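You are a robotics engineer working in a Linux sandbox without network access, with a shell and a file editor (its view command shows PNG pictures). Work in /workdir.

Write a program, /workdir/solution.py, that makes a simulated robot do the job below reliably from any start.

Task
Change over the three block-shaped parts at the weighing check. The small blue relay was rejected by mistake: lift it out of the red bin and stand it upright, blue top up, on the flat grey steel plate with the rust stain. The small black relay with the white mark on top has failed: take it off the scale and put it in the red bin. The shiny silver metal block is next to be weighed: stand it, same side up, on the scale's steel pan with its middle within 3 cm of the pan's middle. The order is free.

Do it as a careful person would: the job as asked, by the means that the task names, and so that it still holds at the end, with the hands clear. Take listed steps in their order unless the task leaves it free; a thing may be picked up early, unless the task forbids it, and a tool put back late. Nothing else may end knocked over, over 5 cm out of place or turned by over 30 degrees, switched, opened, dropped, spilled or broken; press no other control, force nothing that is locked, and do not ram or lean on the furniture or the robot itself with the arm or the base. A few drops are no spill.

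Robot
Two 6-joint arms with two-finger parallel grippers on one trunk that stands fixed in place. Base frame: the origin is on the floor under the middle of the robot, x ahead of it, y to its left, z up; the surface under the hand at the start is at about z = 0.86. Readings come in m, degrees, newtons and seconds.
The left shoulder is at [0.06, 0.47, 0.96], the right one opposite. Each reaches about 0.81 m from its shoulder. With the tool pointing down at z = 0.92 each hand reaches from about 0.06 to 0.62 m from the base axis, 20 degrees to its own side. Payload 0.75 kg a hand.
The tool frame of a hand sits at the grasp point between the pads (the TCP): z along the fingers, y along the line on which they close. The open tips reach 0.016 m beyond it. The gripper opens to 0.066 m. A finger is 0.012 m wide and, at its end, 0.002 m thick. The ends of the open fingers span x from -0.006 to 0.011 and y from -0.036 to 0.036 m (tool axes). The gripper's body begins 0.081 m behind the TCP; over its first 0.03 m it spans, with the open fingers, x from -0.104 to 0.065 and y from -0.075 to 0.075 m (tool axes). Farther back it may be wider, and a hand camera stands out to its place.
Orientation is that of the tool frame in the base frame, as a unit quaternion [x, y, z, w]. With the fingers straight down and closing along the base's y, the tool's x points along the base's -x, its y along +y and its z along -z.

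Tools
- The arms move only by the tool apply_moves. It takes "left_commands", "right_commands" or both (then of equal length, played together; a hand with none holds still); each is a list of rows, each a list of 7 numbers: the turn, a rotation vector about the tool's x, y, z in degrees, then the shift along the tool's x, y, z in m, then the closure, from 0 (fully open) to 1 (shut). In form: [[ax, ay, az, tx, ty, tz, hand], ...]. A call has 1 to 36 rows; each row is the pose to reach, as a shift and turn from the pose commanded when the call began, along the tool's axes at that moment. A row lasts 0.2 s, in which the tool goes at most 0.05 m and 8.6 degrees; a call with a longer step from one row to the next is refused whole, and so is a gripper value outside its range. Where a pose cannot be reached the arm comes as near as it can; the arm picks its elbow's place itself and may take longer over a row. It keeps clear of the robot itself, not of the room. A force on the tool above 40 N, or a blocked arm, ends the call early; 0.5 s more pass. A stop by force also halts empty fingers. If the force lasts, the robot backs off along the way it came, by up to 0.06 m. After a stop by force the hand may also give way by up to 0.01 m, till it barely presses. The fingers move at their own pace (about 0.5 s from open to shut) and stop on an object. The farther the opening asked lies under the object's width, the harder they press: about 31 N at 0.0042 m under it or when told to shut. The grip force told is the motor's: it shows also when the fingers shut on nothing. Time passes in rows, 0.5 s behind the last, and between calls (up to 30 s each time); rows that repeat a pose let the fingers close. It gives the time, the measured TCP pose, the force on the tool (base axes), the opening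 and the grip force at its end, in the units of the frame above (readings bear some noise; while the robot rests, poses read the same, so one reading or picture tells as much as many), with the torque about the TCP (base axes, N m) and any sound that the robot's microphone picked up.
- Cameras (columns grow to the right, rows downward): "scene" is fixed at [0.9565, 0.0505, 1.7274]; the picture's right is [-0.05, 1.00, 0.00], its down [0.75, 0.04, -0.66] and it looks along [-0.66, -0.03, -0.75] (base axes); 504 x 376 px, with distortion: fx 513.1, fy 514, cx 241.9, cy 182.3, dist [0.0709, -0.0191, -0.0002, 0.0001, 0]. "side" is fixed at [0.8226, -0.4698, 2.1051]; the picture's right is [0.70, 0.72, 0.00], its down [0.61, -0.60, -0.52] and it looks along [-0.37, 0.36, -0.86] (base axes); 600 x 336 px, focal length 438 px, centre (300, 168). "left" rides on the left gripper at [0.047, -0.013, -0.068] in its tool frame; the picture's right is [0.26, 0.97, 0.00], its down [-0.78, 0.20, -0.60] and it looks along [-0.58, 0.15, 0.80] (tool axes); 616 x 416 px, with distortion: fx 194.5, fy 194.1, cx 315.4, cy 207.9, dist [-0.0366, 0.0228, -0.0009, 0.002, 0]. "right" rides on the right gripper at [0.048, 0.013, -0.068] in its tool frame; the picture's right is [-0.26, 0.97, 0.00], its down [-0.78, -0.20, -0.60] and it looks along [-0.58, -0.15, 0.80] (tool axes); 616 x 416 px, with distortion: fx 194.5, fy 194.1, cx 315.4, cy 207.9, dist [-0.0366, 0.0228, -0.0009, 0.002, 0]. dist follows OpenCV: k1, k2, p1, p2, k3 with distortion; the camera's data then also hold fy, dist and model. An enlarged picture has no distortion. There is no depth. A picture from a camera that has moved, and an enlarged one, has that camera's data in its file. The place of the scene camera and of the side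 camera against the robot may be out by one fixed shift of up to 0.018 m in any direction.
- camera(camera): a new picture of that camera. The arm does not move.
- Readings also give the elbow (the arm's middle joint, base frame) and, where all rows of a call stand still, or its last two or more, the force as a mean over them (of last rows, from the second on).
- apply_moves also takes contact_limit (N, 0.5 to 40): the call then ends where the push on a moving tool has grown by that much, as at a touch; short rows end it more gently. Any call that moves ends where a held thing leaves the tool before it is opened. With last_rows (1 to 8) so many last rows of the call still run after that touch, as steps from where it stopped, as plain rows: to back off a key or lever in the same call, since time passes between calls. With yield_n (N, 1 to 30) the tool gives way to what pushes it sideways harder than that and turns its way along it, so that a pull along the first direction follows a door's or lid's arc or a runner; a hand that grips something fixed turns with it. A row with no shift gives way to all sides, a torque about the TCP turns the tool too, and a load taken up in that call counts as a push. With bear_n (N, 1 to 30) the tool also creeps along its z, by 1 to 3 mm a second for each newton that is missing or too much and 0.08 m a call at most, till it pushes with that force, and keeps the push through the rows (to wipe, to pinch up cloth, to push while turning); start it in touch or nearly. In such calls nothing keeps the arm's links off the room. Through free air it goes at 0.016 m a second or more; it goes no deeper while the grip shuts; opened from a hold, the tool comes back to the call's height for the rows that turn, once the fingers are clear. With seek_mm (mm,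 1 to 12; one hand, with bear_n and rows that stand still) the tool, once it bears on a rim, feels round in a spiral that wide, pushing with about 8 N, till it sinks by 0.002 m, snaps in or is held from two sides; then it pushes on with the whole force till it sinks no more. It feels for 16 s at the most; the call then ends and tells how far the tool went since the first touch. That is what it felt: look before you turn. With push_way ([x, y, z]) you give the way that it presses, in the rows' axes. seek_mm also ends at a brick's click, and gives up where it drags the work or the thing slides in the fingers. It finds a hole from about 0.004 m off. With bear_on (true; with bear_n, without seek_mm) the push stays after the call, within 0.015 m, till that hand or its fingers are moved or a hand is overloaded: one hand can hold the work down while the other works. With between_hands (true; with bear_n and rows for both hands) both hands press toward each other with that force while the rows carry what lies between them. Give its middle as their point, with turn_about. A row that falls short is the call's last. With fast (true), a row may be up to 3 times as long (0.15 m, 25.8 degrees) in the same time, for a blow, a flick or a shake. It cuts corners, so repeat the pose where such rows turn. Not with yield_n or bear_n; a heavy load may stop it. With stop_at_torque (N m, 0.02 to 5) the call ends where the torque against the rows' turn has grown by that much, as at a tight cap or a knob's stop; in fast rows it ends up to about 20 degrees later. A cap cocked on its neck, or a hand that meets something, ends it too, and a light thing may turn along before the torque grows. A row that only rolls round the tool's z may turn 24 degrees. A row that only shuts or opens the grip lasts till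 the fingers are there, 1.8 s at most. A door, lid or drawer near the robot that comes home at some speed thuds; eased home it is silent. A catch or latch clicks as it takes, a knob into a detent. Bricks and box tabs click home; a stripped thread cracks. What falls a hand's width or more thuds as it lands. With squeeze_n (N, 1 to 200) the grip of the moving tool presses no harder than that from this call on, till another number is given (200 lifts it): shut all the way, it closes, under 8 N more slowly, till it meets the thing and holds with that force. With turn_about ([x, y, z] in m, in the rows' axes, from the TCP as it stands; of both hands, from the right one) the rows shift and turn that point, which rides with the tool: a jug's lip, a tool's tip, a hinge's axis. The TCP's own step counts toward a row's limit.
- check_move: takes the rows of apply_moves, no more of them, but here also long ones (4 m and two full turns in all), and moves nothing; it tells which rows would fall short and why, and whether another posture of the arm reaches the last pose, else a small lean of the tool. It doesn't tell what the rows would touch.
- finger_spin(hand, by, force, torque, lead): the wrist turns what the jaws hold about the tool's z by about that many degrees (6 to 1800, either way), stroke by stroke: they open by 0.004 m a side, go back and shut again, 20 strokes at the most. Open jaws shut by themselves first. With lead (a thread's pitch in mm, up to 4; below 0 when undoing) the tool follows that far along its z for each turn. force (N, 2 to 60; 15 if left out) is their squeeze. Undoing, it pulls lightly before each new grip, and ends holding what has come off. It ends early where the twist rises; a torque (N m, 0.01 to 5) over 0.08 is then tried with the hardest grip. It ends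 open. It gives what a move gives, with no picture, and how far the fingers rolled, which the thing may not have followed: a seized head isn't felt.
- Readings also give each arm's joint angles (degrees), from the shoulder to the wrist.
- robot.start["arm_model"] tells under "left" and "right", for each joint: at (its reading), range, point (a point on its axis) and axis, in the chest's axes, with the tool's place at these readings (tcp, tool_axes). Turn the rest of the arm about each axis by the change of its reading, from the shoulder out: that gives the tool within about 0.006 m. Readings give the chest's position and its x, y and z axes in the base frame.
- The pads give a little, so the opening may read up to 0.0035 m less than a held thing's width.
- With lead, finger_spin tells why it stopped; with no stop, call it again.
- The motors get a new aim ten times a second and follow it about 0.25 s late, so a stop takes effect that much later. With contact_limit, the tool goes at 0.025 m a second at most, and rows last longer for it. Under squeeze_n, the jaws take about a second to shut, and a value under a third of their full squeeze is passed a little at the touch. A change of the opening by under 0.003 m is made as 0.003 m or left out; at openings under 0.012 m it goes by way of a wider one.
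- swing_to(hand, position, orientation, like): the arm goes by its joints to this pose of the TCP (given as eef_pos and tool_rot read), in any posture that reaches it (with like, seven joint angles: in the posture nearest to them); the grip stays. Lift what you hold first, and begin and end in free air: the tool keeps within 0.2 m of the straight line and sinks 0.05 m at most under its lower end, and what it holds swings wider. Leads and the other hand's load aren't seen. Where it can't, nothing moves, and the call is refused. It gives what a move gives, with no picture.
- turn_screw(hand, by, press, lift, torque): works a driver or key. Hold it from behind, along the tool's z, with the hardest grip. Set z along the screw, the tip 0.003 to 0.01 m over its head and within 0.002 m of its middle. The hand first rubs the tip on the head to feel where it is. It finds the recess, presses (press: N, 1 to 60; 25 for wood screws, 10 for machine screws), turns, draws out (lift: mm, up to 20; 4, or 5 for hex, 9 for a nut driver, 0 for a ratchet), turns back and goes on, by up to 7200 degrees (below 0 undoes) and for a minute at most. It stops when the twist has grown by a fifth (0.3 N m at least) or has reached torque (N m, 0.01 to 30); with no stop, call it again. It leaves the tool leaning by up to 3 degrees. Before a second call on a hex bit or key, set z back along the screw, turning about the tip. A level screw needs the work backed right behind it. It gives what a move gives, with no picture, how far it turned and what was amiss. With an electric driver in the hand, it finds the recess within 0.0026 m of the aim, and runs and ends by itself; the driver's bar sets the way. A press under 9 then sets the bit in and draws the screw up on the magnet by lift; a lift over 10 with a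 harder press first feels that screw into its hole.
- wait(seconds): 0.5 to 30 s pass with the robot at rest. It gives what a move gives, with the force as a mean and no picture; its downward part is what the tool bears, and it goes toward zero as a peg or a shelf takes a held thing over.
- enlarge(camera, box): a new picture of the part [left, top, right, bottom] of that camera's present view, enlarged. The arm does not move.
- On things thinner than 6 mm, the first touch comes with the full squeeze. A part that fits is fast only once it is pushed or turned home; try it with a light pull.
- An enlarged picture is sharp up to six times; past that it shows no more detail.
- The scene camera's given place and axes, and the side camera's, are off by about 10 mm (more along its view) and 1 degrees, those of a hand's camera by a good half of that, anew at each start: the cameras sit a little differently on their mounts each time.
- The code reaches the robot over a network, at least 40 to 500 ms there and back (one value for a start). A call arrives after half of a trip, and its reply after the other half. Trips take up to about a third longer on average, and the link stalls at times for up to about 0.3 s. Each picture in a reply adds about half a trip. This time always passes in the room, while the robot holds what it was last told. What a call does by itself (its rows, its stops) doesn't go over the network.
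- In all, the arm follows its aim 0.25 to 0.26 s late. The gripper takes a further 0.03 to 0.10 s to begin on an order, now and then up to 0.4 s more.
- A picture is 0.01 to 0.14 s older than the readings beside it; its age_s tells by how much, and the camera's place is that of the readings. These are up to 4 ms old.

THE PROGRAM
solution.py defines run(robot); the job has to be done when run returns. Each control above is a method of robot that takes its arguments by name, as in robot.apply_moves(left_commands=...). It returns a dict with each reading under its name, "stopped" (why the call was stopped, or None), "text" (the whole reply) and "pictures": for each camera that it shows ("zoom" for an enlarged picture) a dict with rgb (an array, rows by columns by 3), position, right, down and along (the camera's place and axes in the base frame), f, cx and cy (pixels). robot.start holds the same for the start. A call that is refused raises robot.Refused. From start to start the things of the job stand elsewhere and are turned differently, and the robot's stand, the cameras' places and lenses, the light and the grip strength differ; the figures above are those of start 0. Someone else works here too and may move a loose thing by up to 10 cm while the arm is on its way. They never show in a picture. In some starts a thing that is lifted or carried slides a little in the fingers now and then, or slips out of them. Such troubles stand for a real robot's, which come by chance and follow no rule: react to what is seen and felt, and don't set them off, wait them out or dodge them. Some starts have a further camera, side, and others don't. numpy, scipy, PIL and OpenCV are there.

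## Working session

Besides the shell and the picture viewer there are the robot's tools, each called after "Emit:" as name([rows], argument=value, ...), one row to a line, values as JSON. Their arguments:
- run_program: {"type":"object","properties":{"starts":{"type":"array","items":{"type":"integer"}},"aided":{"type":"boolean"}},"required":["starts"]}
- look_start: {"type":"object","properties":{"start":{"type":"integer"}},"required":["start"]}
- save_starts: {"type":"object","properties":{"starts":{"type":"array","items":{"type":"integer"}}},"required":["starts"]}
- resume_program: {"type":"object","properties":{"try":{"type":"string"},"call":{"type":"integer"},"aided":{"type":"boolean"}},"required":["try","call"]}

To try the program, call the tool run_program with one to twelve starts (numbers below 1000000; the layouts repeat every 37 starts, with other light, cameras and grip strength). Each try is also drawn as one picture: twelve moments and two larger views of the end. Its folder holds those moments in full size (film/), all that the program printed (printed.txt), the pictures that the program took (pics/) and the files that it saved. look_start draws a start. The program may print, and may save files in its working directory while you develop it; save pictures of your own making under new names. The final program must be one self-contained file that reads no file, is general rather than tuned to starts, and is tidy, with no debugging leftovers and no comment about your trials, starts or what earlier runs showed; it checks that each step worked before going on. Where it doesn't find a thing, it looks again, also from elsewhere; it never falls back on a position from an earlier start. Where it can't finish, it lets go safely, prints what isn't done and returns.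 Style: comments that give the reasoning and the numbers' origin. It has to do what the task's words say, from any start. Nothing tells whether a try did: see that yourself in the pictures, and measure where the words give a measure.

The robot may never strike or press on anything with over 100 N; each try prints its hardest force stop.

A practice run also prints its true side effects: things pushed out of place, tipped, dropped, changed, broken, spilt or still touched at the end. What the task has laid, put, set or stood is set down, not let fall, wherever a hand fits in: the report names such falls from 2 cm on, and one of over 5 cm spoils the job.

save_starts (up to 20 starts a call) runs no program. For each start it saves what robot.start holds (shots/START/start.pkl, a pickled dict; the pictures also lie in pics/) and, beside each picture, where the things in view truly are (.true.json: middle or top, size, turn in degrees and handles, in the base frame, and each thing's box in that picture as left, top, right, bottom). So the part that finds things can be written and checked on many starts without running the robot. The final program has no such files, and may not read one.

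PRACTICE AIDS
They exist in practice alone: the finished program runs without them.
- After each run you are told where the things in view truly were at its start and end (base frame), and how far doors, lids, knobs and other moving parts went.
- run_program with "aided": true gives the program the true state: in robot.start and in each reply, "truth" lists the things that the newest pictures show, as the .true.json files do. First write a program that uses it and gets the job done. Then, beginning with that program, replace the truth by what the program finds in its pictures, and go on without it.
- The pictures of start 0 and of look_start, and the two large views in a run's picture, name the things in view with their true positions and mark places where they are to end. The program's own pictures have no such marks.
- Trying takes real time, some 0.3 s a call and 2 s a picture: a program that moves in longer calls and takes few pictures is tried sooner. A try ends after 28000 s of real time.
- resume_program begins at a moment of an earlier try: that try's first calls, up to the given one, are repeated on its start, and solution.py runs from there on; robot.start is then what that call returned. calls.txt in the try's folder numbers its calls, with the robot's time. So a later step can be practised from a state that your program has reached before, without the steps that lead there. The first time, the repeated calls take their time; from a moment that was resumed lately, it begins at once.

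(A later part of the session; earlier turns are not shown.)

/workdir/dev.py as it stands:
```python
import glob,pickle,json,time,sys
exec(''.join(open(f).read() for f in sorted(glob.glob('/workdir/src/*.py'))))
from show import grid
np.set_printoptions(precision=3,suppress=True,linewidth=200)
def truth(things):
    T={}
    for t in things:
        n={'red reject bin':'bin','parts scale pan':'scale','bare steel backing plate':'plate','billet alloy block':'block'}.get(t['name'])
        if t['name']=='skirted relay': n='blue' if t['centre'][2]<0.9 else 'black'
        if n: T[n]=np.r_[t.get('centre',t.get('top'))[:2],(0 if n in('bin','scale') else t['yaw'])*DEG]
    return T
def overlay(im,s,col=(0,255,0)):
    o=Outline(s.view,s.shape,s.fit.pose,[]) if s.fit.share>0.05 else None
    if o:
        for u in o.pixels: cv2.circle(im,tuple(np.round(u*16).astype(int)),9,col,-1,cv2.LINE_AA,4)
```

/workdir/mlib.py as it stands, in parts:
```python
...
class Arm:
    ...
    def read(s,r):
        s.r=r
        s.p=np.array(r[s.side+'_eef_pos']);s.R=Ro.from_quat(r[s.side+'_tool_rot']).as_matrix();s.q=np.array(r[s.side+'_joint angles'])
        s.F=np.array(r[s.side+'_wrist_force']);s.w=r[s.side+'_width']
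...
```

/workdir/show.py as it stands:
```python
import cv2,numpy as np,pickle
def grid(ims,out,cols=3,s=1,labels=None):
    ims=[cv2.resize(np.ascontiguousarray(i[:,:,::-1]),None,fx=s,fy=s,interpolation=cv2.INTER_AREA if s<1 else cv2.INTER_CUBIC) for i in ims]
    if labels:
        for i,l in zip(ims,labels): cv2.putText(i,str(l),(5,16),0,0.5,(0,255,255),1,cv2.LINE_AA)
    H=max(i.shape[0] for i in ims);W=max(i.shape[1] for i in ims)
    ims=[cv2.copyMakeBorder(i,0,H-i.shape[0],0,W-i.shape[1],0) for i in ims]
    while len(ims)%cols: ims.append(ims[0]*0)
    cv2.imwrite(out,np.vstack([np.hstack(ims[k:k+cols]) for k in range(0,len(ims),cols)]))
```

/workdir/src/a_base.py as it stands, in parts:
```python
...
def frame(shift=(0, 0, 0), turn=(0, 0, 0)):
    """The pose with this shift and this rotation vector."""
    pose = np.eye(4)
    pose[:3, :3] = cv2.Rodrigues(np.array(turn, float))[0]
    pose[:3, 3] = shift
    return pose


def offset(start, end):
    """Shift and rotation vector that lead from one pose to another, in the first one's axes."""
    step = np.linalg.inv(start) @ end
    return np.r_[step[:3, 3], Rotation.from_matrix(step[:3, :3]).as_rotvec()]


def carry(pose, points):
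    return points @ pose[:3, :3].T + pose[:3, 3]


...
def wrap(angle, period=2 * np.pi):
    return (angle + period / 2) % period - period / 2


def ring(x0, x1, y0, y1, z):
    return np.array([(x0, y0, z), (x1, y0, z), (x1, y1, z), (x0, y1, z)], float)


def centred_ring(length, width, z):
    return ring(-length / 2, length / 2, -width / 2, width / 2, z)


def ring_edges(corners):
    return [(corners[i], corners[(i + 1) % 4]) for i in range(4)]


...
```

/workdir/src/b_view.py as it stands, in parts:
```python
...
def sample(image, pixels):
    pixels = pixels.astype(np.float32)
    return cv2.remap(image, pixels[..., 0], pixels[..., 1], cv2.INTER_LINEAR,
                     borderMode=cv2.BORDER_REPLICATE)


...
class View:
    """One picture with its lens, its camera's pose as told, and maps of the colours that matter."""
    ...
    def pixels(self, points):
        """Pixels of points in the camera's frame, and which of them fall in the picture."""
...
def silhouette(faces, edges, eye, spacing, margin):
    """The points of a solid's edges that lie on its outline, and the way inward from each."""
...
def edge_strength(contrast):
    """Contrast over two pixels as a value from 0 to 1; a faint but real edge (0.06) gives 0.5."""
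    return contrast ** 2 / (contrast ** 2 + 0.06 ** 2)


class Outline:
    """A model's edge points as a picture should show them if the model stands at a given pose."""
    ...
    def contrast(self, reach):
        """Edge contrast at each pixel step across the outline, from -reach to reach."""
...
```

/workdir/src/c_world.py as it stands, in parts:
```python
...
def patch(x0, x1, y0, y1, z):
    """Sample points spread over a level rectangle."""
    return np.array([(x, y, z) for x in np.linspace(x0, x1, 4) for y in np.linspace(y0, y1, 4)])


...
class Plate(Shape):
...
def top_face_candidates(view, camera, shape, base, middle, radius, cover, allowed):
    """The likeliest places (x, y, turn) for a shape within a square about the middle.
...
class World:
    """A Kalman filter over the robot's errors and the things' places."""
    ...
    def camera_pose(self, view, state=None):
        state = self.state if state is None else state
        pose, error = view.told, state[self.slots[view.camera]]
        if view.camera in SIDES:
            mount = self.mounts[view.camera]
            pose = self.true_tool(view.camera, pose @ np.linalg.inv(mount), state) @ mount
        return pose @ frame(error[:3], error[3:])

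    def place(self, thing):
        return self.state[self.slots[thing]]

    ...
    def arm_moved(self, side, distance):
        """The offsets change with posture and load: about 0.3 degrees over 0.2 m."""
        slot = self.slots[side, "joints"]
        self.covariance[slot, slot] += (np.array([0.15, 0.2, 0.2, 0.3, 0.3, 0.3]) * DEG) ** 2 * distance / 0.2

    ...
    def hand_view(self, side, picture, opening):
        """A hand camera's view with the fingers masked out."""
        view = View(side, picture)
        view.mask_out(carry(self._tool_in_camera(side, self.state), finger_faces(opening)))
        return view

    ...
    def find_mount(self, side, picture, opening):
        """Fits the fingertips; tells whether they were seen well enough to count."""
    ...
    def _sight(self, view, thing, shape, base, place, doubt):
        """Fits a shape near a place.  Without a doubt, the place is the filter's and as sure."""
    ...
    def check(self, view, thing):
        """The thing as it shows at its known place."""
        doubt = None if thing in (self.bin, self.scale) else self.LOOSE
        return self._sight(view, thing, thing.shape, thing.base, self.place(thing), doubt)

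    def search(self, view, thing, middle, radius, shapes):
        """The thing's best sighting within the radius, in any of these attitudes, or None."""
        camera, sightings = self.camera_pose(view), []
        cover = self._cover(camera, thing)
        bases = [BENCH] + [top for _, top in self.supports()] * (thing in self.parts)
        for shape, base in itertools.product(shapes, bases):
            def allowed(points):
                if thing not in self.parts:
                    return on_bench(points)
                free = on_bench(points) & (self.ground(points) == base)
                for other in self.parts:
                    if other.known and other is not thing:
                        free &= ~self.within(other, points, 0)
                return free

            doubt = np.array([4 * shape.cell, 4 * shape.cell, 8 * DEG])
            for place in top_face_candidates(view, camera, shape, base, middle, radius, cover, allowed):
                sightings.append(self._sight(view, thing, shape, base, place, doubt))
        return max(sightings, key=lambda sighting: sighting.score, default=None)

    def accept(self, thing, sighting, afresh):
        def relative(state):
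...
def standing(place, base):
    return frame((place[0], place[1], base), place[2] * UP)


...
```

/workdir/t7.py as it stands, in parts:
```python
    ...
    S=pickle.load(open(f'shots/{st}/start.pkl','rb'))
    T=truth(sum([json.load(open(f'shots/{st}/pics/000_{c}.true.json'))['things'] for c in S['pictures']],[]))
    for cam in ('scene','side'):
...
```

View /workdir/start0/pics/000_scene.png

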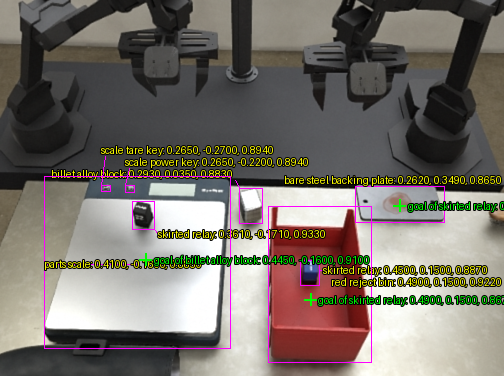

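```bash
cd /workdir && cat t1.py t6.py | head -90; python3 - <<'E'
import pickle
T,log,S=pickle.load(open('runs/004_start0/log.pkl','rb'))
for k,v in T.items(): print(k,v)
for l in log: print(l['tag'],l['side'],l['p'],l['w'],l['pic']['rgb'].shape)
E
```

```text
from ef import *
from show import *
import sys
res={}
for st in [0,1,2,4,9,17]:
    T,log,S=pickle.load(open(f'runs/004_start{st}/log.pkl','rb'))
    masks={s:fmask(log,s) for s in ('left','right')};ims=[];res[st]=[]
    for i,l in enumerate(log):
        p=l['pic']
        if 'dist' not in p: continue
        C,R,rms,sd,n=register(T,p,masks[l['side']])
        dr=Ro.from_matrix(R@axes(p).T).as_rotvec(degrees=True)
        res[st].append(dict(i=i,C=C,R=R,rms=rms,sd=sd,n=n))
        if st in (0,1,2) and (i<13 or i>20): print(st,i,l['side'][0],np.round((C-p['position'])*1000,1),np.round(dr,1),'%.2f %.0f'%(rms,n))
        im=p['rgb'].copy()
        for k,P,N,_ in model(T,p,C,R): draw(im,p,C,R,P)
        ims.append(im)
    if st==0: grid([ims[k] for k in (0,2,5,6,10,13,15,17,21)],'v/a.png',3)
pickle.dump(res,open('reg.pkl','wb'))
import pickle,sys
exec(open('src/a_base.py').read()+open('src/b_view.py').read())
from show import grid
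np.set_printoptions(precision=4,suppress=True,linewidth=200)
class Tips:
    channel='shade'
    def __init__(s,w,p): s.w=w;s.p=p
    def raw(s):
        p=s.p;out=[]
        for sign,dx in ((-1,p[8]),(1,-p[8])):
            a=ring(dx+p[0],dx+p[1],sign*(s.w/2+p[2]),sign*(s.w/2+p[3]),TIP);b=ring(dx+p[4],dx+p[5],sign*(s.w/2+p[6]),sign*(s.w/2+p[7]),-0.02)
            f,e=prism(a,b);out.append((f,e[:4]+e[8:]))
        return out
    def outline(s,eye):
        r=[silhouette(f,e,eye,0.002,0.001) for f,e in s.raw()]
        return np.vstack([a[0] for a in r]),np.vstack([a[1] for a in r])
def toolof(d,h):
    T=np.eye(4);T[:3,:3]=Rotation.from_quat(d[h+'_tool_rot']).as_matrix();T[:3,3]=d[h+'_eef_pos'];return T
D=[]
for st in [0,1,2,4,9,17]:
    T,log,S=pickle.load(open(f'runs/004_start{st}/log.pkl','rb'))
    for l in log:
        if 'dist' in l['pic']: continue
        h=l['side'];D.append((View(h,l['pic']),np.linalg.inv(View(h,S['pictures'][h]).told)@toolof(S,h),l['w'],(st,h),l['pic']['rgb']))
for l in pickle.load(open('runs/005_start0/log.pkl','rb'))[1:3]: D.append((View('left',l['hand']),D[0][1],l['w'],(0,'left'),l['hand']['rgb']))
for st in range(20):
    S=pickle.load(open(f'shots/{st}/start.pkl','rb'))
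    for h in SIDES:
        v=View(h,S['pictures'][h]);D.append((v,np.linalg.inv(v.told)@toolof(S,h),0.066,(st,h),S['pictures'][h]['rgb']))
p=np.array([-0.005,0.007,0.0,0.002,-0.0175,0.0195,0.003,0.0165,0.0])
keys=sorted({d[3] for d in D});NS=9
for rnd in range(4):
    poses={}
    for v,M,w,k,_ in D:
        if k not in poses: poses[k]=Fit(v,Tips(w,p),M,np.diag([0.005]*3+[0.003]*3)**2,[]).pose
    for it in range(4):
        n=NS+6*len(keys);A=np.zeros((n,n));b=np.zeros(n);e=[]
        for v,M,w,k,_ in D:
            P=poses[k];o=Outline(v,Tips(w,p),P,[]);c=o.contrast(5);s=np.arange(-5,6);pk=c**4+1e-20;g=pk@s/pk.sum(1);W=edge_strength(c.max(1))/(1+(g/1.5)**2)
            J=np.zeros((o.count,n))
            def allpts(pp):
                return np.vstack([np.vstack([np.linspace(a,b_,40) for a,b_ in ed]) for f,ed in Tips(w,pp).raw()])
            U=v.pixels(carry(P,allpts(p)))[0];idx=np.linalg.norm(U[None]-o.pixels[:,None],axis=2).argmin(1)
            for j in range(NS): J[:,j]=((v.pixels(carry(P,allpts(p+1e-5*np.eye(NS)[j])))[0]-U)[idx]*o.normal).sum(1)/1e-5
            i=NS+6*keys.index(k);J[:,i:i+6]=o.jacobian
            A+=J.T@(J*W[:,None]);b+=J.T@(W*g);e.append(np.sqrt((W*g*g).sum()/W.sum()))
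        for k in keys:
            M=[d[1] for d in D if d[3]==k][0];i=NS+6*keys.index(k)
            # prior is on the camera's own shift and turn
            Ad=np.eye(6);c=into(M,np.zeros(3));Ad[:3,3:]=-np.cross(c,np.eye(3)).T
            Pi=Ad.T@np.diag(1/np.array([0.004]*3+[0.008]*3)**2)@Ad;A[i:i+6,i:i+6]+=Pi;b[i:i+6]+=Pi@offset(poses[k],M)
        A[:NS,:NS]+=np.eye(NS)*1e4
        x=np.linalg.solve(A,b);p=p+x[:NS]
        for j,k in enumerate(keys): poses[k]=poses[k]@frame(x[NS+6*j:NS+6*j+3],x[NS+6*j+3:NS+6*j+6])
    print(p*1000,np.mean(e),np.max(e))
O=np.array([offset([d[1] for d in D if d[3]==k][0],poses[k]) for k in keys]);O[:,:3]*=1000;O[:,3:]/=DEG
print(O[::2].mean(0),O[1::2].mean(0),O.std(0),np.abs(O).max(0))
ims=[]
for v,M,w,k,im in D:
    o=Outline(v,Tips(w,p),poses[k],[]);im=(255*(im/255)**0.6).astype('uint8')
    for u in o.pixels: cv2.circle(im,tuple(np.round(u*16).astype(int)),14,(0,255,0),-1,cv2.LINE_AA,4)
    ims.append(im)
grid([ims[k] for k in (0,1,13)],'v/a.png',3)
blue {'name': 'skirted relay', 'centre': [0.45, 0.15, 0.887], 'size': [0.028, 0.028, 0.046], 'yaw': -90.0, 'tilt': 0, 'foot_top_z': [0.864, 0.91]}
bare steel backing plate {'name': 'bare steel backing plate', 'centre': [0.262, 0.349, 0.865], 'size': [0.17, 0.09, 0.01], 'yaw': -89.0, 'tilt': 0, 'foot_top_z': [0.86, 0.87]}
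black {'name': 'skirted relay', 'centre': [0.361, -0.171, 0.933], 'size': [0.028, 0.028, 0.046], 'yaw': -13.0, 'tilt': 0, 'foot_top_z': [0.91, 0.956]}
red reject bin {'name': 'red reject bin', 'centre': [0.49, 0.15, 0.922], 'size': [0.15, 0.235, 0.125], 'yaw': -90.0, 'tilt': 0, 'foot_top_z': [0.86, 0.985], 'handles': [[0.376, 0.15, 0.925]]}
billet alloy block {'name': 'billet alloy block', 'centre': [0.293, 0.035, 0.883], 'size': [0.043, 0.054, 0.046], 'yaw': -72.0, 'tilt': 0, 'foot_top_z': [0.86, 0.906]}
parts scale pan {'name': 'parts scale pan', 'top': [0.445, -0.16, 0.91], 'size': [0.27, 0.28], 'yaw': 180.0}
scale power key {'name': 'scale power key', 'centre': [0.265, -0.22, 0.894], 'handles': [[0.265, -0.22, 0.895]], 'moves': 'slides', 'axis': [0.0, 0.0, -1.0], 'now': -0.0, 'shut_open': [0.0, 0.002]}
parts scale {'name': 'parts scale', 'centre': [0.41, -0.16, 0.885], 'size': [0.36, 0.3, 0.05], 'yaw': 180.0, 'tilt': 0, 'foot_top_z': [0.86, 0.91]}
scale tare key {'name': 'scale tare key', 'centre': [0.265, -0.27, 0.894], 'handles': [[0.265, -0.27, 0.895]], 'moves': 'slides', 'axis': [0.0, 0.0, -1.0], 'now': -0.0, 'shut_open': [0.0, 0.002]}
a left [0.2976 0.1536 1.1533] 0.066 (416, 616, 3)
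a left [0.2976 0.1536 1.1533] 0.066 (417, 616, 3)
a left [0.3008 0.1482 1.0421] 0.066 (416, 616, 3)
a left [0.2997 0.1493 0.9979] 0.066 (416, 616, 3)
a left [0.2986 0.1503 1.0398] 0.066 (416, 616, 3)
a left [0.2998 0.1501 1.0423] 0.066 (416, 616, 3)
a left [0.3008 0.1496 1.0428] 0.066 (416, 616, 3)
a left [0.3974 0.2508 1.0604] 0.066 (416, 616, 3)
a left [0.4022 0.2483 1.0541] 0.066 (416, 616, 3)
a left [0.3983 0.1517 1.0624] 0.066 (416, 616, 3)
a left [0.4386 0.1507 1.0317] 0.066 (416, 616, 3)
a left [0.4381 0.1486 0.9863] 0.066 (416, 616, 3)
a left [0.4033 0.1485 1.0445] 0.066 (416, 616, 3)
a left [0.3026 0.3004 1.0487] 0.066 (416, 616, 3)
a left [0.3396 0.0028 1.06  ] 0.066 (416, 616, 3)
a left [0.2629 0.1956 1.096 ] 0.066 (416, 616, 3)
a right [ 0.329  -0.1633  1.1429] 0.066 (416, 616, 3)
a right [ 0.329  -0.1633  1.1429] 0.066 (417, 616, 3)
a right [ 0.333  -0.1587  1.0714] 0.066 (416, 616, 3)
a right [ 0.3313 -0.16    1.014 ] 0.066 (416, 616, 3)
a right [ 0.3306 -0.1603  1.072 ] 0.066 (416, 616, 3)
a right [ 0.3589 -0.1614  1.0834] 0.066 (416, 616, 3)
a right [ 0.4177 -0.1599  1.0637] 0.066 (416, 616, 3)
a right [ 0.3823 -0.0595  1.0477] 0.066 (416, 616, 3)
a right [0.3008 0.0086 1.0633] 0.066 (416, 616, 3)
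a right [ 0.3287 -0.0604  1.0624] 0.066 (416, 616, 3)
a right [ 0.3623 -0.2579  1.0539] 0.066 (416, 616, 3)
a right [ 0.2995 -0.113   1.1047] 0.066 (416, 616, 3)
```

```bash
cd /workdir && python3 - <<'E'
s=open('src/c_world.py').read()
s=s.replace("""            for place in top_face_candidates(view, camera, shape, base, middle, radius, cover, allowed):
                sightings.append(self._sight(view, thing, shape, base, place, doubt))
""","""            for place in top_face_candidates(view, camera, shape, base, middle, radius, cover, allowed):
                # A top face hardly tells front from back; the whole outline does.
                for half_turn in np.arange(0, shape.period, np.pi):
                    sightings.append(self._sight(view, thing, shape, base, place + (0, 0, half_turn), doubt))
""")
open('src/c_world.py','w').write(s)
E
cat > t8.py <<'E'
from dev import *
def T4(T):
    m={'bin':'red reject bin','scale':'parts scale pan','plate':'bare steel backing plate','blue':'blue','black':'black','block':'billet alloy block'}
    return {n:np.r_[T[k].get('centre',T[k].get('top'))[:2],(0 if n in('bin','scale') else T[k]['yaw'])*DEG] for n,k in m.items()}
def err(W,n,T,p=None):
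    th=getattr(W,n);e=(W.place(th) if p is None else p)-T[n]
    return '%3.0f,%3.0f/%3.0f'%(e[0]*1000,e[1]*1000,wrap(e[2],th.shape.period)/DEG)
reg=pickle.load(open('reg.pkl','rb'))
if __name__=='__main__':
  ims=[]
  for st in map(int,sys.argv[1:]):
    T,log,S=pickle.load(open(f'runs/004_start{st}/log.pkl','rb'));T=T4(T)
    W=World(S);v=View('scene',S['pictures']['scene'])
    for n in('bin','scale'):
        th=getattr(W,n);s=W.search(v,th,(0.43,0),0.58,th.shapes);W.accept(th,s,True);print(st,n,'%.2f'%s.score,err(W,n,T))
    for l in log:
        if 'dist' not in l['pic']: print(l['side'],W.find_mount(l['side'],l['pic'],l['w']),W.state[W.slots[l['side']]]*1000)
    R={r['i']:r for r in reg[st]};last={}
    for i,l in enumerate(log):
        if 'dist' not in l['pic']: continue
        h=l['side'];W.arm_moved(h,np.linalg.norm(l['p']-last.get(h,l['p'])));last[h]=l['p']
        t0=time.time();v=W.hand_view(h,l['pic'],l['w']);im=l['pic']['rgb'].copy();im[v.masked>0]//=2;out=[]
        e0=(W.camera_pose(v)[:3,3]-R[i]['C'])*1000
        for n in(('bin','scale') if h=='left' else ('scale','bin')):
            th=getattr(W,n);s=W.check(v,th);overlay(im,s,(0,255,0) if s.good else (255,0,255))
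            if s.good: W.accept(th,s,False)
            out.append('%s m%.2f c%.2f s%.2f%s'%(n[:3],s.fit.match,s.colour,s.fit.share,' ' if s.good else '!'))
        C=W.camera_pose(v)
        print(i,h[0],' | '.join(out),e0.round(0),((C[:3,3]-R[i]['C'])*1000).round(0),(Rotation.from_matrix(C[:3,:3]@R[i]['R'].T).as_rotvec()/DEG).round(1),'%.1fs'%(time.time()-t0));ims.append(im)
    print(err(W,'bin',T),err(W,'scale',T),W.state[:24][[0,1,2,3,4,5]])
  pickle.dump(ims,open('v/ims.pkl','wb'))
  grid([ims[k] for k in (0,2,6,10,12,15,17,20,22)],'v/a.png',3,0.8)
E
python3 t8.py 0
```

```text
0 bin 0.81  -4,  9/  0
0 scale 0.88   5,  8/  1
left True [-2.266  2.151 -1.143  0.123 -0.233 -3.328]
right True [-4.865  3.101 -7.196 -0.814 -1.08  -4.026]
0 l bin m0.91 c1.00 s0.84  | sca m0.97 c0.50 s0.27  [ 1. -2. -3.] [ 2. -1. -1.] [ 0.5 -0.3  0.5] 0.1s
2 l bin m0.92 c1.00 s0.78  | sca m0.95 c1.00 s0.13! [2. 0. 0.] [ 2.  0. -0.] [ 0.3 -0.1  0.3] 0.1s
3 l bin m0.90 c1.00 s0.78  | sca m0.00 c1.00 s0.08! [ 1. -0.  0.] [ 2. -1. -0.] [0.4 0.  0.3] 0.1s
4 l bin m0.90 c1.00 s0.77  | sca m0.97 c1.00 s0.13! [ 2.  0. -1.] [ 2. -0. -1.] [ 0.1 -0.1  0.4] 0.1s
5 l bin m0.80 c1.00 s0.71  | sca m0.94 c1.00 s0.43  [ 1. -2.  1.] [ 2. -2.  1.] [0.3 0.  0.6] 0.1s
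6 l bin m0.88 c1.00 s0.55  | sca m0.89 c0.74 s0.90  [ 1. -0. -0.] [ 1. -0. -0.] [ 0.2 -0.3  0.5] 0.1s
7 l bin m0.76 c1.00 s0.82  | sca m0.69 c0.74 s0.78  [-6.  3. -2.] [-6. -1. -1.] [ 0.  -1.   1.1] 0.1s
8 l bin m0.66 c1.00 s0.85  | sca m0.92 c0.60 s0.25  [-4. -4.  1.] [-5. -3.  0.] [ 0.2 -0.4  1.2] 0.1s
9 l bin m0.85 c1.00 s0.81  | sca m0.96 c1.00 s0.20  [ 2. -4.  0.] [ 2. -3.  1.] [0.1 0.3 1.2] 0.1s
10 l bin m0.88 c1.00 s0.63  | sca m0.00 c1.00 s0.10! [-2. -3. -1.] [-1. -3. -1.] [ 0.2 -0.4  1.1] 0.1s
11 l bin m0.78 c1.00 s0.61  | sca m0.00 c1.00 s0.07! [-2. -3. -4.] [-3. -3. -4.] [-0.2 -1.3  1.6] 0.1s
12 l bin m0.94 c1.00 s0.81  | sca m0.00 c1.00 s0.10! [ 2. -3. -1.] [ 1. -3.  0.] [0.2 0.1 0.9] 0.1s
13 l bin m0.77 c1.00 s0.67  | sca m0.00 c1.00 s0.00! [-1.  2. -1.] [-2.  2. -2.] [-0.5 -0.2  0.5] 0.1s
14 l bin m0.73 c1.00 s0.39  | sca m0.95 c0.73 s0.78  [-2. -2. -5.] [ 0. -1. -4.] [-0.2 -0.7  0.7] 0.1s
15 l bin m0.85 c1.00 s0.52  | sca m0.97 c1.00 s0.17  [ 4. -1. -0.] [ 3. -1.  1.] [-0.1  0.4  0.6] 0.1s
16 r sca m0.79 c0.71 s0.77  | bin m0.80 c1.00 s0.26  [-4.  4. -5.] [-6. -1. -3.] [-0.4 -0.6  0.2] 0.1s
18 r sca m0.87 c0.71 s0.72  | bin m0.94 c1.00 s0.16! [-5. -3. -2.] [-5. -3. -1.] [-0.2 -0.4  0.2] 0.1s
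19 r sca m0.93 c0.73 s0.67  | bin m0.00 c1.00 s0.07! [-3. -3. -0.] [-3. -3. -0.] [-0.1 -0.1  0.2] 0.1s
20 r sca m0.89 c0.71 s0.72  | bin m0.92 c1.00 s0.16! [-5. -3. -1.] [-5. -3. -1.] [-0.2 -0.4  0.2] 0.1s
21 r sca m0.86 c0.57 s0.78  | bin m0.80 c1.00 s0.58  [-4. -2. -1.] [-2. -2. -1.] [-0.1 -0.1 -0.1] 0.1s
22 r sca m0.96 c0.55 s0.47  | bin m0.82 c1.00 s0.79  [-1. -2.  2.] [-1. -2.  1.] [-0.2 -0.3  0.2] 0.1s
23 r sca m0.92 c1.00 s0.42  | bin m0.78 c0.99 s0.73  [ 0. -3.  2.] [-1. -2.  2.] [-0.4  0.   0. ] 0.1s
24 r sca m0.96 c1.00 s0.43  | bin m0.84 c0.99 s0.72  [-1. -1. -0.] [-2. -0. -0.] [-0.4 -0.1 -0. ] 0.1s
25 r sca m0.88 c0.69 s0.82  | bin m0.81 c1.00 s0.35  [-2.  0. -0.] [-2.  0. -1.] [-0.4 -0.1  0.2] 0.1s
26 r sca m0.93 c0.56 s0.80  | bin m0.00 c1.00 s0.00! [-1.  2.  3.] [0. 2. 3.] [-0.8  0.1  0.2] 0.1s
27 r sca m0.89 c0.73 s0.72  | bin m0.89 c1.00 s0.25  [-3. -2. -3.] [-4. -1. -3.] [-0.2 -0.6  0.4] 0.1s
 -1, -0/  0   0, -1/  0 [ 0.489  0.15   6.287  0.445 -0.161  0.006]
```

View /workdir/v/a.png

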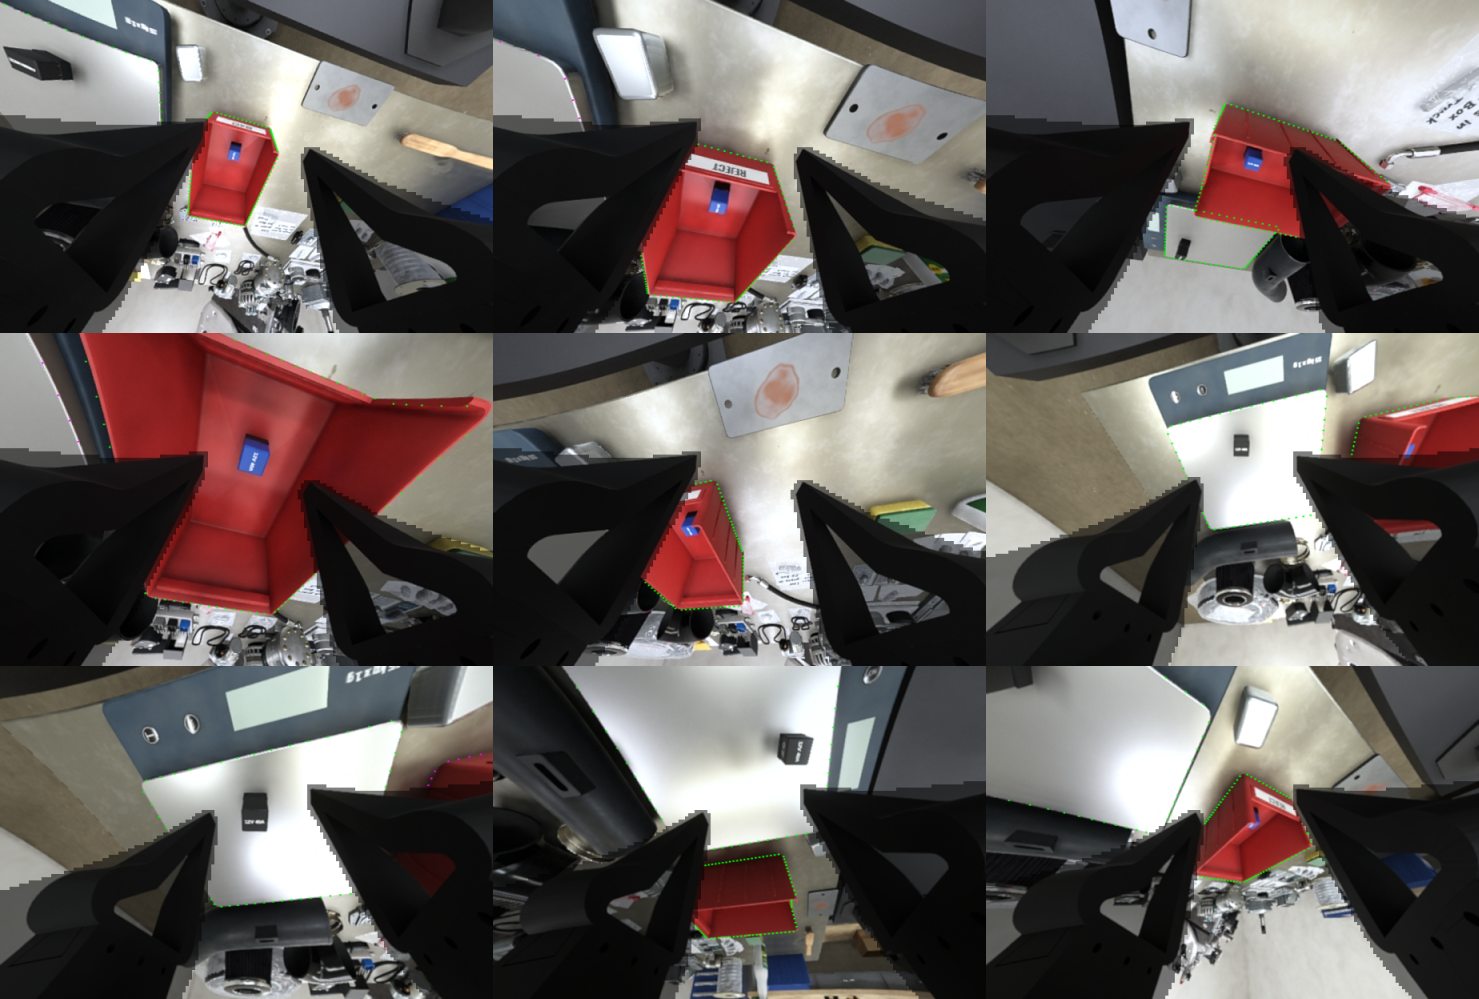

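```bash
cd /workdir && python3 t8.py 1 2 4 9 17 | awk '!/^[0-9]+ [lr] /{print; next} {if ($1==0||$1==7||$1==11||$1==13||$1==16||$1==22||$1==26) print}'; python3 t8.py 0 >/dev/null; python3 -c "
from dev import *
ims=pickle.load(open('v/ims.pkl','rb'))
grid([ims[6][100:320,220:560],ims[7][100:320,160:500],ims[8][60:400,130:520],ims[10][:,60:]],'v/a.png',2,1.5)"
```

```text
1 bin 0.80  61, 15/-180
1 scale 0.88  14, -3/ -0
left True [-0.293  2.363 -0.489 -0.341  0.036 -0.473]
right True [-1.593 -4.483  4.918  1.176 -0.22   2.518]
0 l bin m0.54 c1.00 s0.82  | sca m0.63 c0.87 s0.22! [-4. -8. -1.] [ 2. -8. -7.] [-1.6 -1.6  0.7] 0.1s
7 l bin m0.33 c0.99 s0.75! | sca m0.59 c0.10 s0.80! [-5.  3. -7.] [-5.  3. -7.] [ 0.7 -1.  -1.1] 0.1s
11 l bin m0.19 c1.00 s0.79! | sca m0.00 c1.00 s0.03! [ -5.   5. -10.] [ -5.   5. -10.] [-0.1 -1.7 -1.3] 0.1s
13 l bin m0.39 c1.00 s0.80! | sca m0.00 c1.00 s0.00! [-2.  8. -6.] [-2.  8. -6.] [-0.3 -0.9 -1.7] 0.1s
16 r sca m0.90 c0.00 s0.80! | bin m0.83 c1.00 s0.30  [-1. -1. -5.] [ 3.  1. -2.] [-0.9 -3.  -0.3] 0.1s
22 r sca m0.50 c0.00 s0.45! | bin m0.63 c1.00 s0.97  [ 8. -1. -1.] [ 9. -2. -2.] [ 0.  -1.2 -0.7] 0.1s
26 r sca m0.48 c0.96 s0.68  | bin m0.93 c1.00 s0.13! [10.  0.  0.] [11.  0.  2.] [-0.6 -0.5 -0.5] 0.1s
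 16, -2/180 -24, -3/ -0 [ 0.506  0.098  3.136  0.421 -0.213 -0.006]
2 bin 0.74   4, 20/ -1
2 scale 0.94   1, 24/ -0
left True [-4.76   1.812  0.034 -0.175 -0.936 -0.799]
right True [-2.934  2.267 -6.04  -0.105 -0.843  2.417]
0 l bin m0.88 c1.00 s0.89  | sca m0.92 c0.43 s0.33  [ 4. -2. -2.] [ 4. -2.  1.] [ 0.4 -0.1  0.6] 0.1s
7 l bin m0.75 c1.00 s0.83  | sca m0.60 c0.30 s0.77! [-5.  0. -0.] [-6. -2.  0.] [ 0.5 -1.1  1.3] 0.1s
11 l bin m0.79 c1.00 s0.59  | sca m0.00 c1.00 s0.07! [-1. -4. -4.] [-1. -4. -4.] [ 0.2 -1.2  1.4] 0.1s
13 l bin m0.73 c0.99 s0.67  | sca m0.00 c1.00 s0.00! [-3. -2. -3.] [-4. -2. -4.] [ 0.2 -0.9  0.5] 0.1s
16 r sca m0.86 c0.51 s0.82  | bin m0.81 c1.00 s0.27  [-5. -6. -2.] [-3. -2. -1.] [-0.4 -0.2 -0.1] 0.1s
22 r sca m0.94 c0.46 s0.52  | bin m0.81 c1.00 s1.00  [-0. -5.  1.] [ 0. -5.  1.] [-0.1 -0.1  0. ] 0.1s
26 r sca m0.95 c1.00 s0.70  | bin m0.00 c1.00 s0.01! [ 0. -1.  1.] [-0. -2.  1.] [-0.6 -0.1 -0.1] 0.1s
  1, -4/  0   1, -4/  0 [ 0.491  0.146  6.284  0.446 -0.164  6.285]
4 bin 0.81  -2,  8/  0
4 scale 0.96   1,  4/  0
left True [ 2.712 -7.105  0.278  1.739  0.373 -3.421]
right True [ 0.666  4.254 11.082 -1.083  0.597 -2.268]
0 l bin m0.91 c1.00 s0.96  | sca m0.85 c0.43 s0.40  [ 4. -2.  1.] [2. 2. 4.] [-0.1  0.5  0.8] 0.1s
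7 l bin m0.76 c1.00 s0.83  | sca m0.71 c0.66 s0.78  [-2.  5.  1.] [-2.  2.  1.] [ 0.2 -0.3  0.7] 0.1s
11 l bin m0.90 c1.00 s0.67  | sca m0.00 c1.00 s0.08! [ 2.  2. -0.] [ 3.  2. -1.] [-0.5 -0.1  0.8] 0.1s
13 l bin m0.79 c0.99 s0.73  | sca m0.00 c1.00 s0.03! [-0.  2. -2.] [-1.  2. -3.] [-0.2 -0.3  0.3] 0.1s
16 r sca m0.84 c0.77 s0.83  | bin m0.88 c1.00 s0.18! [-9.  3. -4.] [-5. -6. -2.] [ 0.5 -0.8  0.1] 0.1s
22 r sca m0.95 c0.62 s0.47  | bin m0.80 c1.00 s1.00  [-2. -5.  1.] [-2. -5.  1.] [-0.1 -0.1 -0.2] 0.1s
26 r sca m0.94 c1.00 s0.70  | bin m0.00 c1.00 s0.00! [-4. -0.  2.] [-4. -1.  2.] [-0.6 -0.1 -0.5] 0.1s
 -0, -2/ -0  -2, -4/ -0 [ 0.49   0.198  6.277  0.443 -0.114 -0.006]
9 bin 0.74  12, -9/  0
9 scale 0.84  10, -9/  0
left True [-0.49   2.172  1.63  -0.111 -0.008 -1.916]
right True [ 3.32   1.393  2.705 -0.238  0.816 -0.08 ]
0 l bin m0.92 c1.00 s0.94  | sca m0.96 c0.43 s0.25  [ 4. -5. -3.] [ 2. -6. -2.] [ 0.  -0.7  0.2] 0.1s
7 l bin m0.73 c1.00 s0.83  | sca m0.74 c0.66 s0.78  [-5. -3. -0.] [-5. -6. -0.] [ 0.1 -0.7  0.4] 0.1s
11 l bin m0.78 c1.00 s0.63  | sca m0.00 c1.00 s0.07! [-5. -7. -4.] [-5. -7. -5.] [-0.3 -1.4  0.9] 0.1s
13 l bin m0.79 c1.00 s0.75  | sca m0.00 c1.00 s0.03! [-3. -4. -1.] [-4. -4. -2.] [-0.1 -0.3  0.1] 0.1s
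16 r sca m0.88 c0.51 s0.83  | bin m0.80 c1.00 s0.25  [-2. -9.  0.] [-2. -6.  0.] [-0.1  0.2 -0.1] 0.1s
22 r sca m0.93 c0.32 s0.47! | bin m0.80 c0.99 s1.00  [-2. -5.  1.] [-0. -5.  1.] [-0.1 -0.3  0. ] 0.1s
26 r sca m0.95 c1.00 s0.70  | bin m0.00 c1.00 s0.00! [ 1. -1. -0.] [ 2. -2.  1.] [-0.5  0.1  0.1] 0.1s
  1, -3/  0   2, -3/  0 [ 0.491  0.147  6.288  0.447 -0.163  6.288]
17 bin 0.80 -25,-14/  1
17 scale 0.94 -22,-10/  0
left True [ 3.231 -1.945 -6.577  0.173  0.862  0.906]
right True [ 3.138  0.117 -6.812 -0.702  0.592 -3.783]
0 l bin m0.91 c1.00 s1.00  | sca m0.93 c0.36 s0.42  [ 5. -1. -1.] [ 2. -4.  2.] [0.1 0.1 0.3] 0.1s
7 l bin m0.74 c1.00 s0.82  | sca m0.73 c0.48 s0.77  [-0. -3.  1.] [ 2. -6.  1.] [ 0.2 -0.1  0.3] 0.1s
11 l bin m0.84 c1.00 s0.63  | sca m0.00 c1.00 s0.10! [ 2. -5. -2.] [ 2. -5. -2.] [-0.2 -0.4  0.7] 0.1s
13 l bin m0.75 c0.99 s0.69  | sca m0.00 c0.50 s0.00! [ 1. -4.  0.] [ 0. -4. -1.] [-0.1 -0.1  0.1] 0.1s
16 r sca m0.88 c0.51 s0.82  | bin m0.90 c1.00 s0.26  [-4.  0. -3.] [-4. -4. -1.] [-0.4 -0.3 -0.4] 0.1s
22 r sca m0.96 c0.46 s0.50  | bin m0.83 c1.00 s1.00  [-0. -6.  2.] [ 1. -6.  1.] [-0.2 -0.1 -0.2] 0.1s
26 r sca m0.94 c0.36 s0.75  | bin m0.00 c1.00 s0.00! [-1.  0.  2.] [ 0. -1.  3.] [-0.9  0.1 -0.3] 0.1s
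  2, -4/ -0   1, -5/ -0 [ 0.492  0.196  6.282  0.446 -0.115 -0.003]
```

View /workdir/v/a.png

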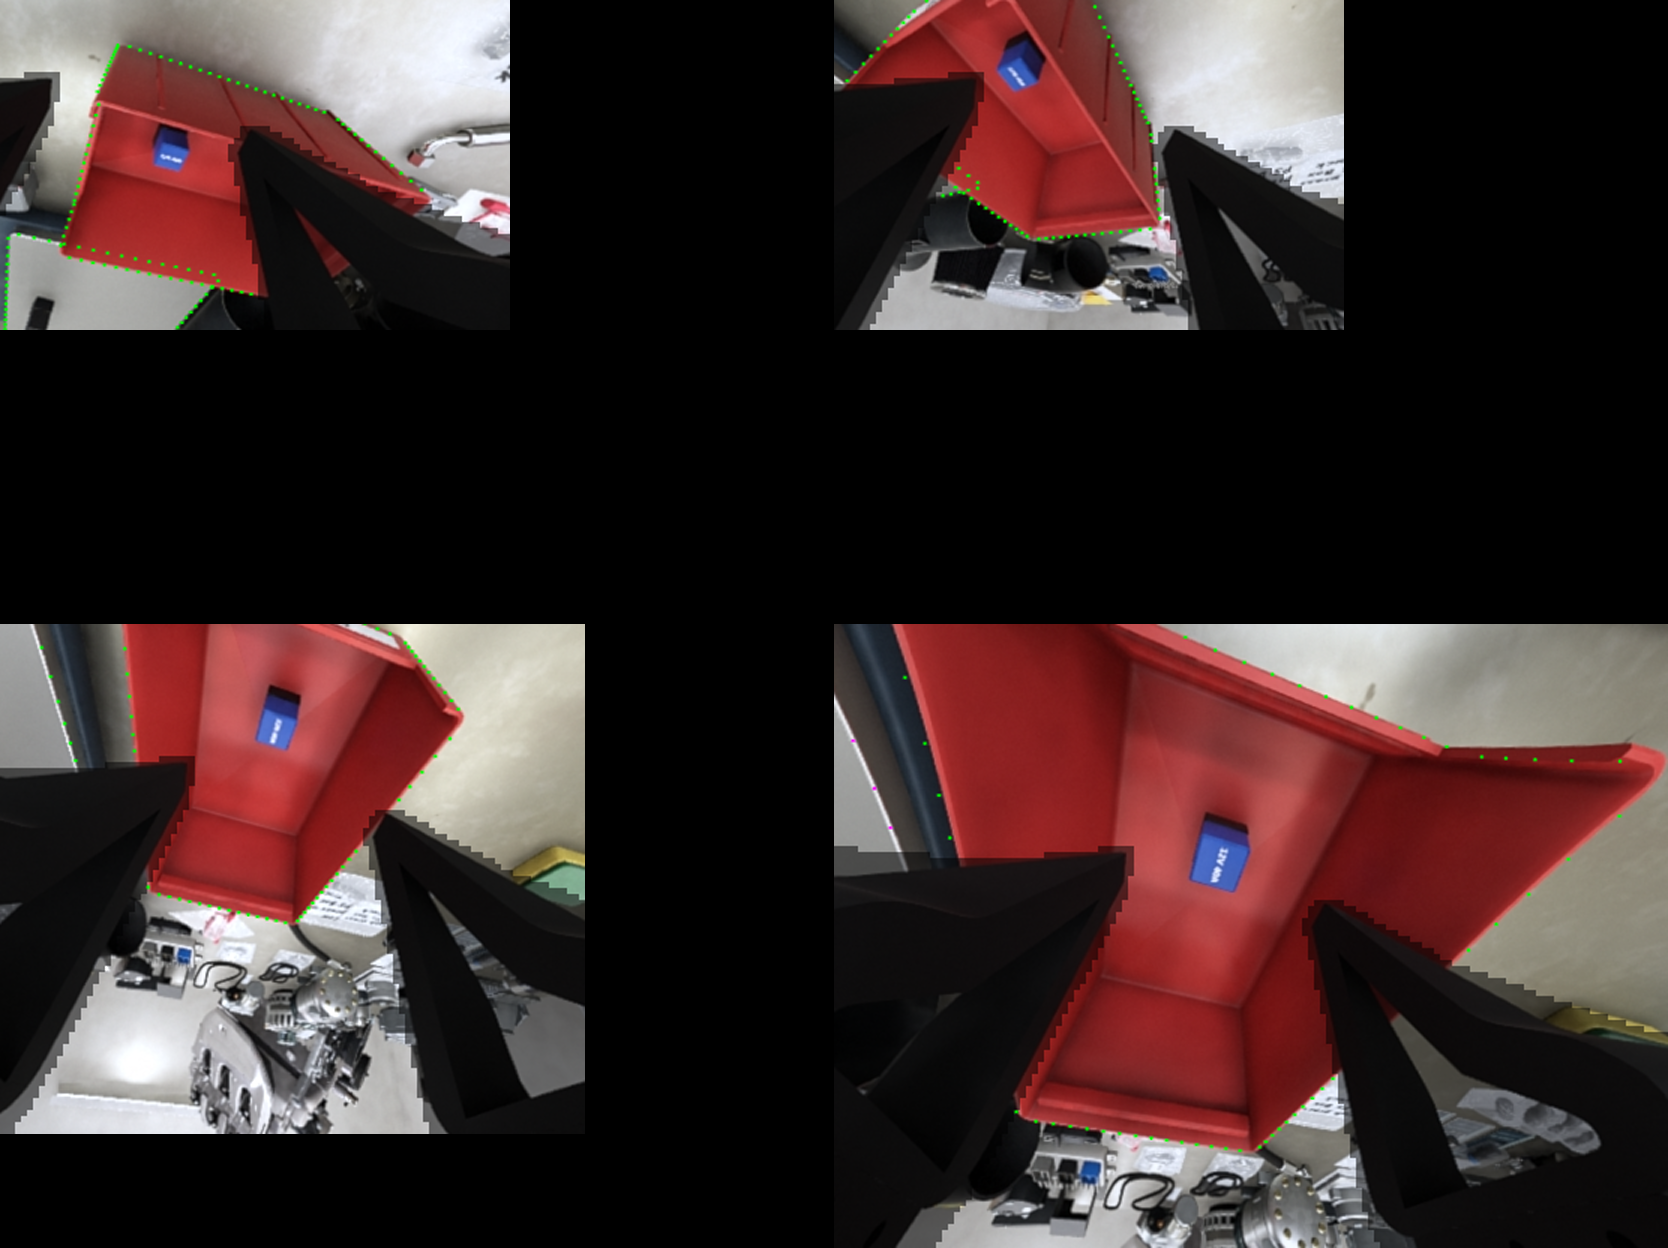

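```bash
cd /workdir && cat > t9.py <<'E'
from t8 import *
# bundle: per view camera pose + bin/pan params, true places
def binshape(p):
    L,Wd,H,tx,ty,fr,fl,dx=p[:8]
    top=ring(dx-L/2,dx+L/2,-Wd/2,Wd/2,H);low=ring(dx-L/2+tx,dx+L/2-p[10],-Wd/2+ty,Wd/2-ty,0)
    lip=low+(top-low)*fr/H
    faces=[low,(low[3],low[0],lip[0],lip[3])]+[(low[i],low[i+1],top[i+1],top[i]) for i in range(3)]
    edges=ring_edges(top)[:3]+ring_edges(low)+[(lip[3],lip[0])]+list(zip(low,top))
    for i,s in((0,1),(3,-1)):
        a,b=lip[i]+(0,s*fl,0),top[i]+(0,s*fl,0);faces.append((lip[i],a,b,top[i]));edges+=[(a,b),(b,top[i])]
    return np.array(faces),edges
def panshape(p): return None,ring_edges(centred_ring(p[8],p[9],0.05))
class M:
    def __init__(s,k,p): s.k=k;s.p=p;s.channel='red' if k=='bin' else 'any'
    def outline(s,eye):
        if s.k=='bin': return silhouette(*binshape(s.p),eye,0.01,0.01)
        if s.k=='scale': return rim(centred_ring(s.p[8],s.p[9],0.05),eye,0.018,0.015)
        return Plate().outline(eye)
D=[]
for st in [0,2,4,9,17,1]:
    T,log,S=pickle.load(open(f'runs/004_start{st}/log.pkl','rb'));T=T4(T);W=World(S)
    for l in log:
        if 'dist' not in l['pic']: W.find_mount(l['side'],l['pic'],l['w'])
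    for r in reg[st][st%2::2]:
        l=log[r['i']];v=W.hand_view(l['side'],l['pic'],l['w']);v.colours=None
        C=np.eye(4);C[:3,3]=r['C'];C[:3,:3]=r['R'];D.append([v,C,T,st,r['i']])
p=np.array([0.233,0.149,0.126,0.003,0.004,0.072,0.013,0,0.28,0.29,0.003]);NS=len(p)
def dense(k,p): return np.vstack([np.linspace(a,b,60) for a,b in (binshape if k=='bin' else panshape)(p)[1]])
for it in range(5):
    A=np.eye(NS)/0.004**2;b=np.zeros(NS);E={k:[] for k in('bin','scale','plate')};keep=[]
    for d in D:
        v,C,T=d[:3];JJ=[];gg=[];ww=[]
        for k in E:
            P=np.linalg.inv(C)@standing(T[k],BENCH)
            cover=[] if k=='bin' else carry(np.linalg.inv(C)@standing(T['bin'],BENCH),binshape(p)[0])
            try: o=Outline(v,M(k,p),P,cover)
            except Exception as ex: continue
            if o.count<4: continue
            R=8 if it<2 else 4
            c=o.contrast(R);s=np.arange(-R,R+1);pk=(c*np.exp(-s**2/(2*R*R)))**4+1e-20;g=pk@s/pk.sum(1);var=0.25+(0.0007*o.scale)**2
            w=edge_strength(c.max(1))/(1+g*g/(2*var*(4 if it<2 else 1)))/var
            J=np.zeros((o.count,NS+6))
            # camera step
            for j in range(6):
                e=np.eye(6)[j]*1e-6;J[:,NS+j]=o.jacobian@offset(P,np.linalg.inv(frame(e[:3],e[3:]))@P)/1e-6
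            if k!='plate':
                U=v.pixels(carry(P,dense(k,p)))[0];idx=np.linalg.norm(U[None]-o.pixels[:,None],axis=2).argmin(1)
                for j in range(NS): J[:,j]=((v.pixels(carry(P,dense(k,p+1e-5*np.eye(NS)[j])))[0]-U)[idx]*o.normal).sum(1)/1e-5
            JJ.append(J);gg.append(g);ww.append(w);E[k].append(np.mean(edge_strength(c.max(1))/(1+g*g/(2*var))))
        J=np.vstack(JJ);g=np.concatenate(gg);w=np.concatenate(ww);H=J.T@(J*w[:,None]);h=J.T@(w*g)
        Hc=np.linalg.inv(H[NS:,NS:]+np.diag(1/np.array([0.005]*3+[0.02]*3)**2));A+=H[:NS,:NS]-H[:NS,NS:]@Hc@H[NS:,:NS];b+=h[:NS]-H[:NS,NS:]@Hc@h[NS:];keep.append((Hc,H,h))
    x=np.linalg.solve(A,b);p=p+x
    for d,(Hc,H,h) in zip(D,keep):
        e=Hc@(h[NS:]-H[NS:,:NS]@x);d[1]=d[1]@frame(e[:3],e[3:])
    print((p*1000).round(1),{k:round(np.mean(v),3) for k,v in E.items()})
pickle.dump([(d[3],d[4],d[1]) for d in D],open('reg2.pkl','wb'))
E
python3 t9.py
cat > t10.py <<'E'
from dev import *
for st in range(20):
    S=pickle.load(open(f'shots/{st}/start.pkl','rb'))
    T=truth(sum([json.load(open(f'shots/{st}/pics/000_{c}.true.json'))['things'] for c in S['pictures']],[]));out=[]
    for cam in S['pictures']:
        v=View(cam,S['pictures'][cam]);P=np.linalg.inv(v.told)@standing(T['scale'],BENCH)
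        u,ok=v.pixels(carry(P,patch(-0.19,-0.17,-0.04,-0.01,0.036)));u2,ok2=v.pixels(carry(P,patch(-0.1,0.1,-0.1,0.1,0.05)))
        if ok.mean()>0.5 and ok2.any(): out.append('%s %s %s'%(cam[:2],(np.median(sample(v.rgb,u[None])[0][ok],0)*100).astype(int),(np.median(sample(v.rgb,u2[None])[0][ok2],0)*100).astype(int)))
    print(st,' '.join(out))
E
python3 t10.py
```

```text
[231.3 148.2 127.2   3.3   4.7  79.4  12.4  -0.6 279.9 290.2   5. ] {'bin': np.float64(0.611), 'scale': np.float64(0.759), 'plate': np.float64(0.575)}
[231.1 148.  127.4   3.5   4.6  83.   14.1  -0.8 279.7 290.3   4.6] {'bin': np.float64(0.819), 'scale': np.float64(0.874), 'plate': np.float64(0.608)}
[231.  147.9 127.4   3.2   4.7  83.2  14.5  -0.8 279.6 290.2   4.5] {'bin': np.float64(0.832), 'scale': np.float64(0.887), 'plate': np.float64(0.631)}
[231.  148.  127.3   3.1   4.7  83.5  14.9  -0.7 279.5 290.1   4.5] {'bin': np.float64(0.836), 'scale': np.float64(0.892), 'plate': np.float64(0.65)}
[230.9 148.  127.3   3.    4.7  83.4  15.   -0.7 279.5 290.1   4.6] {'bin': np.float64(0.836), 'scale': np.float64(0.894), 'plate': np.float64(0.656)}
0 sc [32 36 39] [82 82 82] ri [34 40 44] [83 85 86] si [41 45 48] [95 95 96]
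1 sc [22 23 22] [72 74 72] ri [75 77 68] [69 66 59] si [39 42 41] [99 99 97]
2 sc [37 42 47] [78 76 73] le [33 38 43] [18 18 19] si [30 34 38] [99 99 99]
3 sc [62 72 69] [52 54 54] ri [28 33 36] [65 64 62] si [58 63 62] [99 96 94]
4 sc [26 33 37] [92 95 97] si [37 42 42] [43 43 41]
5 sc [23 25 27] [99 99 99] si [30 34 37] [75 73 70]
6 sc [37 42 44] [81 80 78] ri [36 41 41] [75 75 72] si [27 32 36] [70 69 67]
7 sc [36 41 41] [99 99 99] si [63 68 63] [88 88 88]
8 sc [41 49 52] [76 79 79] le [31 40 46] [64 68 68] si [53 57 58] [99 98 96]
9 sc [40 46 47] [76 75 71] si [80 84 82] [99 99 98]
10 sc [28 34 37] [77 77 76] si [33 38 40] [99 99 99]
11 sc [31 36 39] [93 94 94] ri [34 40 45] [86 88 89] si [32 38 41] [72 72 68]
12 sc [35 42 49] [84 83 84] ri [31 38 44] [77 77 78] si [34 39 44] [99 99 99]
13 sc [5 6 6] [68 69 69] si [33 37 40] [93 91 90]
14 sc [76 83 83] [98 99 99] si [20 21 21] [86 87 85]
15 sc [23 27 30] [66 67 65] ri [82 84 76] [13 13 12] le [22 27 29] [11 11 11] si [33 37 39] [95 93 93]
16 sc [26 29 29] [90 91 90] si [58 61 61] [99 99 99]
17 sc [25 29 34] [66 65 65] si [57 62 61] [96 98 97]
18 sc [48 53 53] [69 68 64] si [28 29 29] [85 77 73]
19 sc [30 35 37] [82 83 83] ri [30 41 49] [12 15 17] le [82 89 85] [17 19 18] si [36 43 46] [99 99 99]
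```

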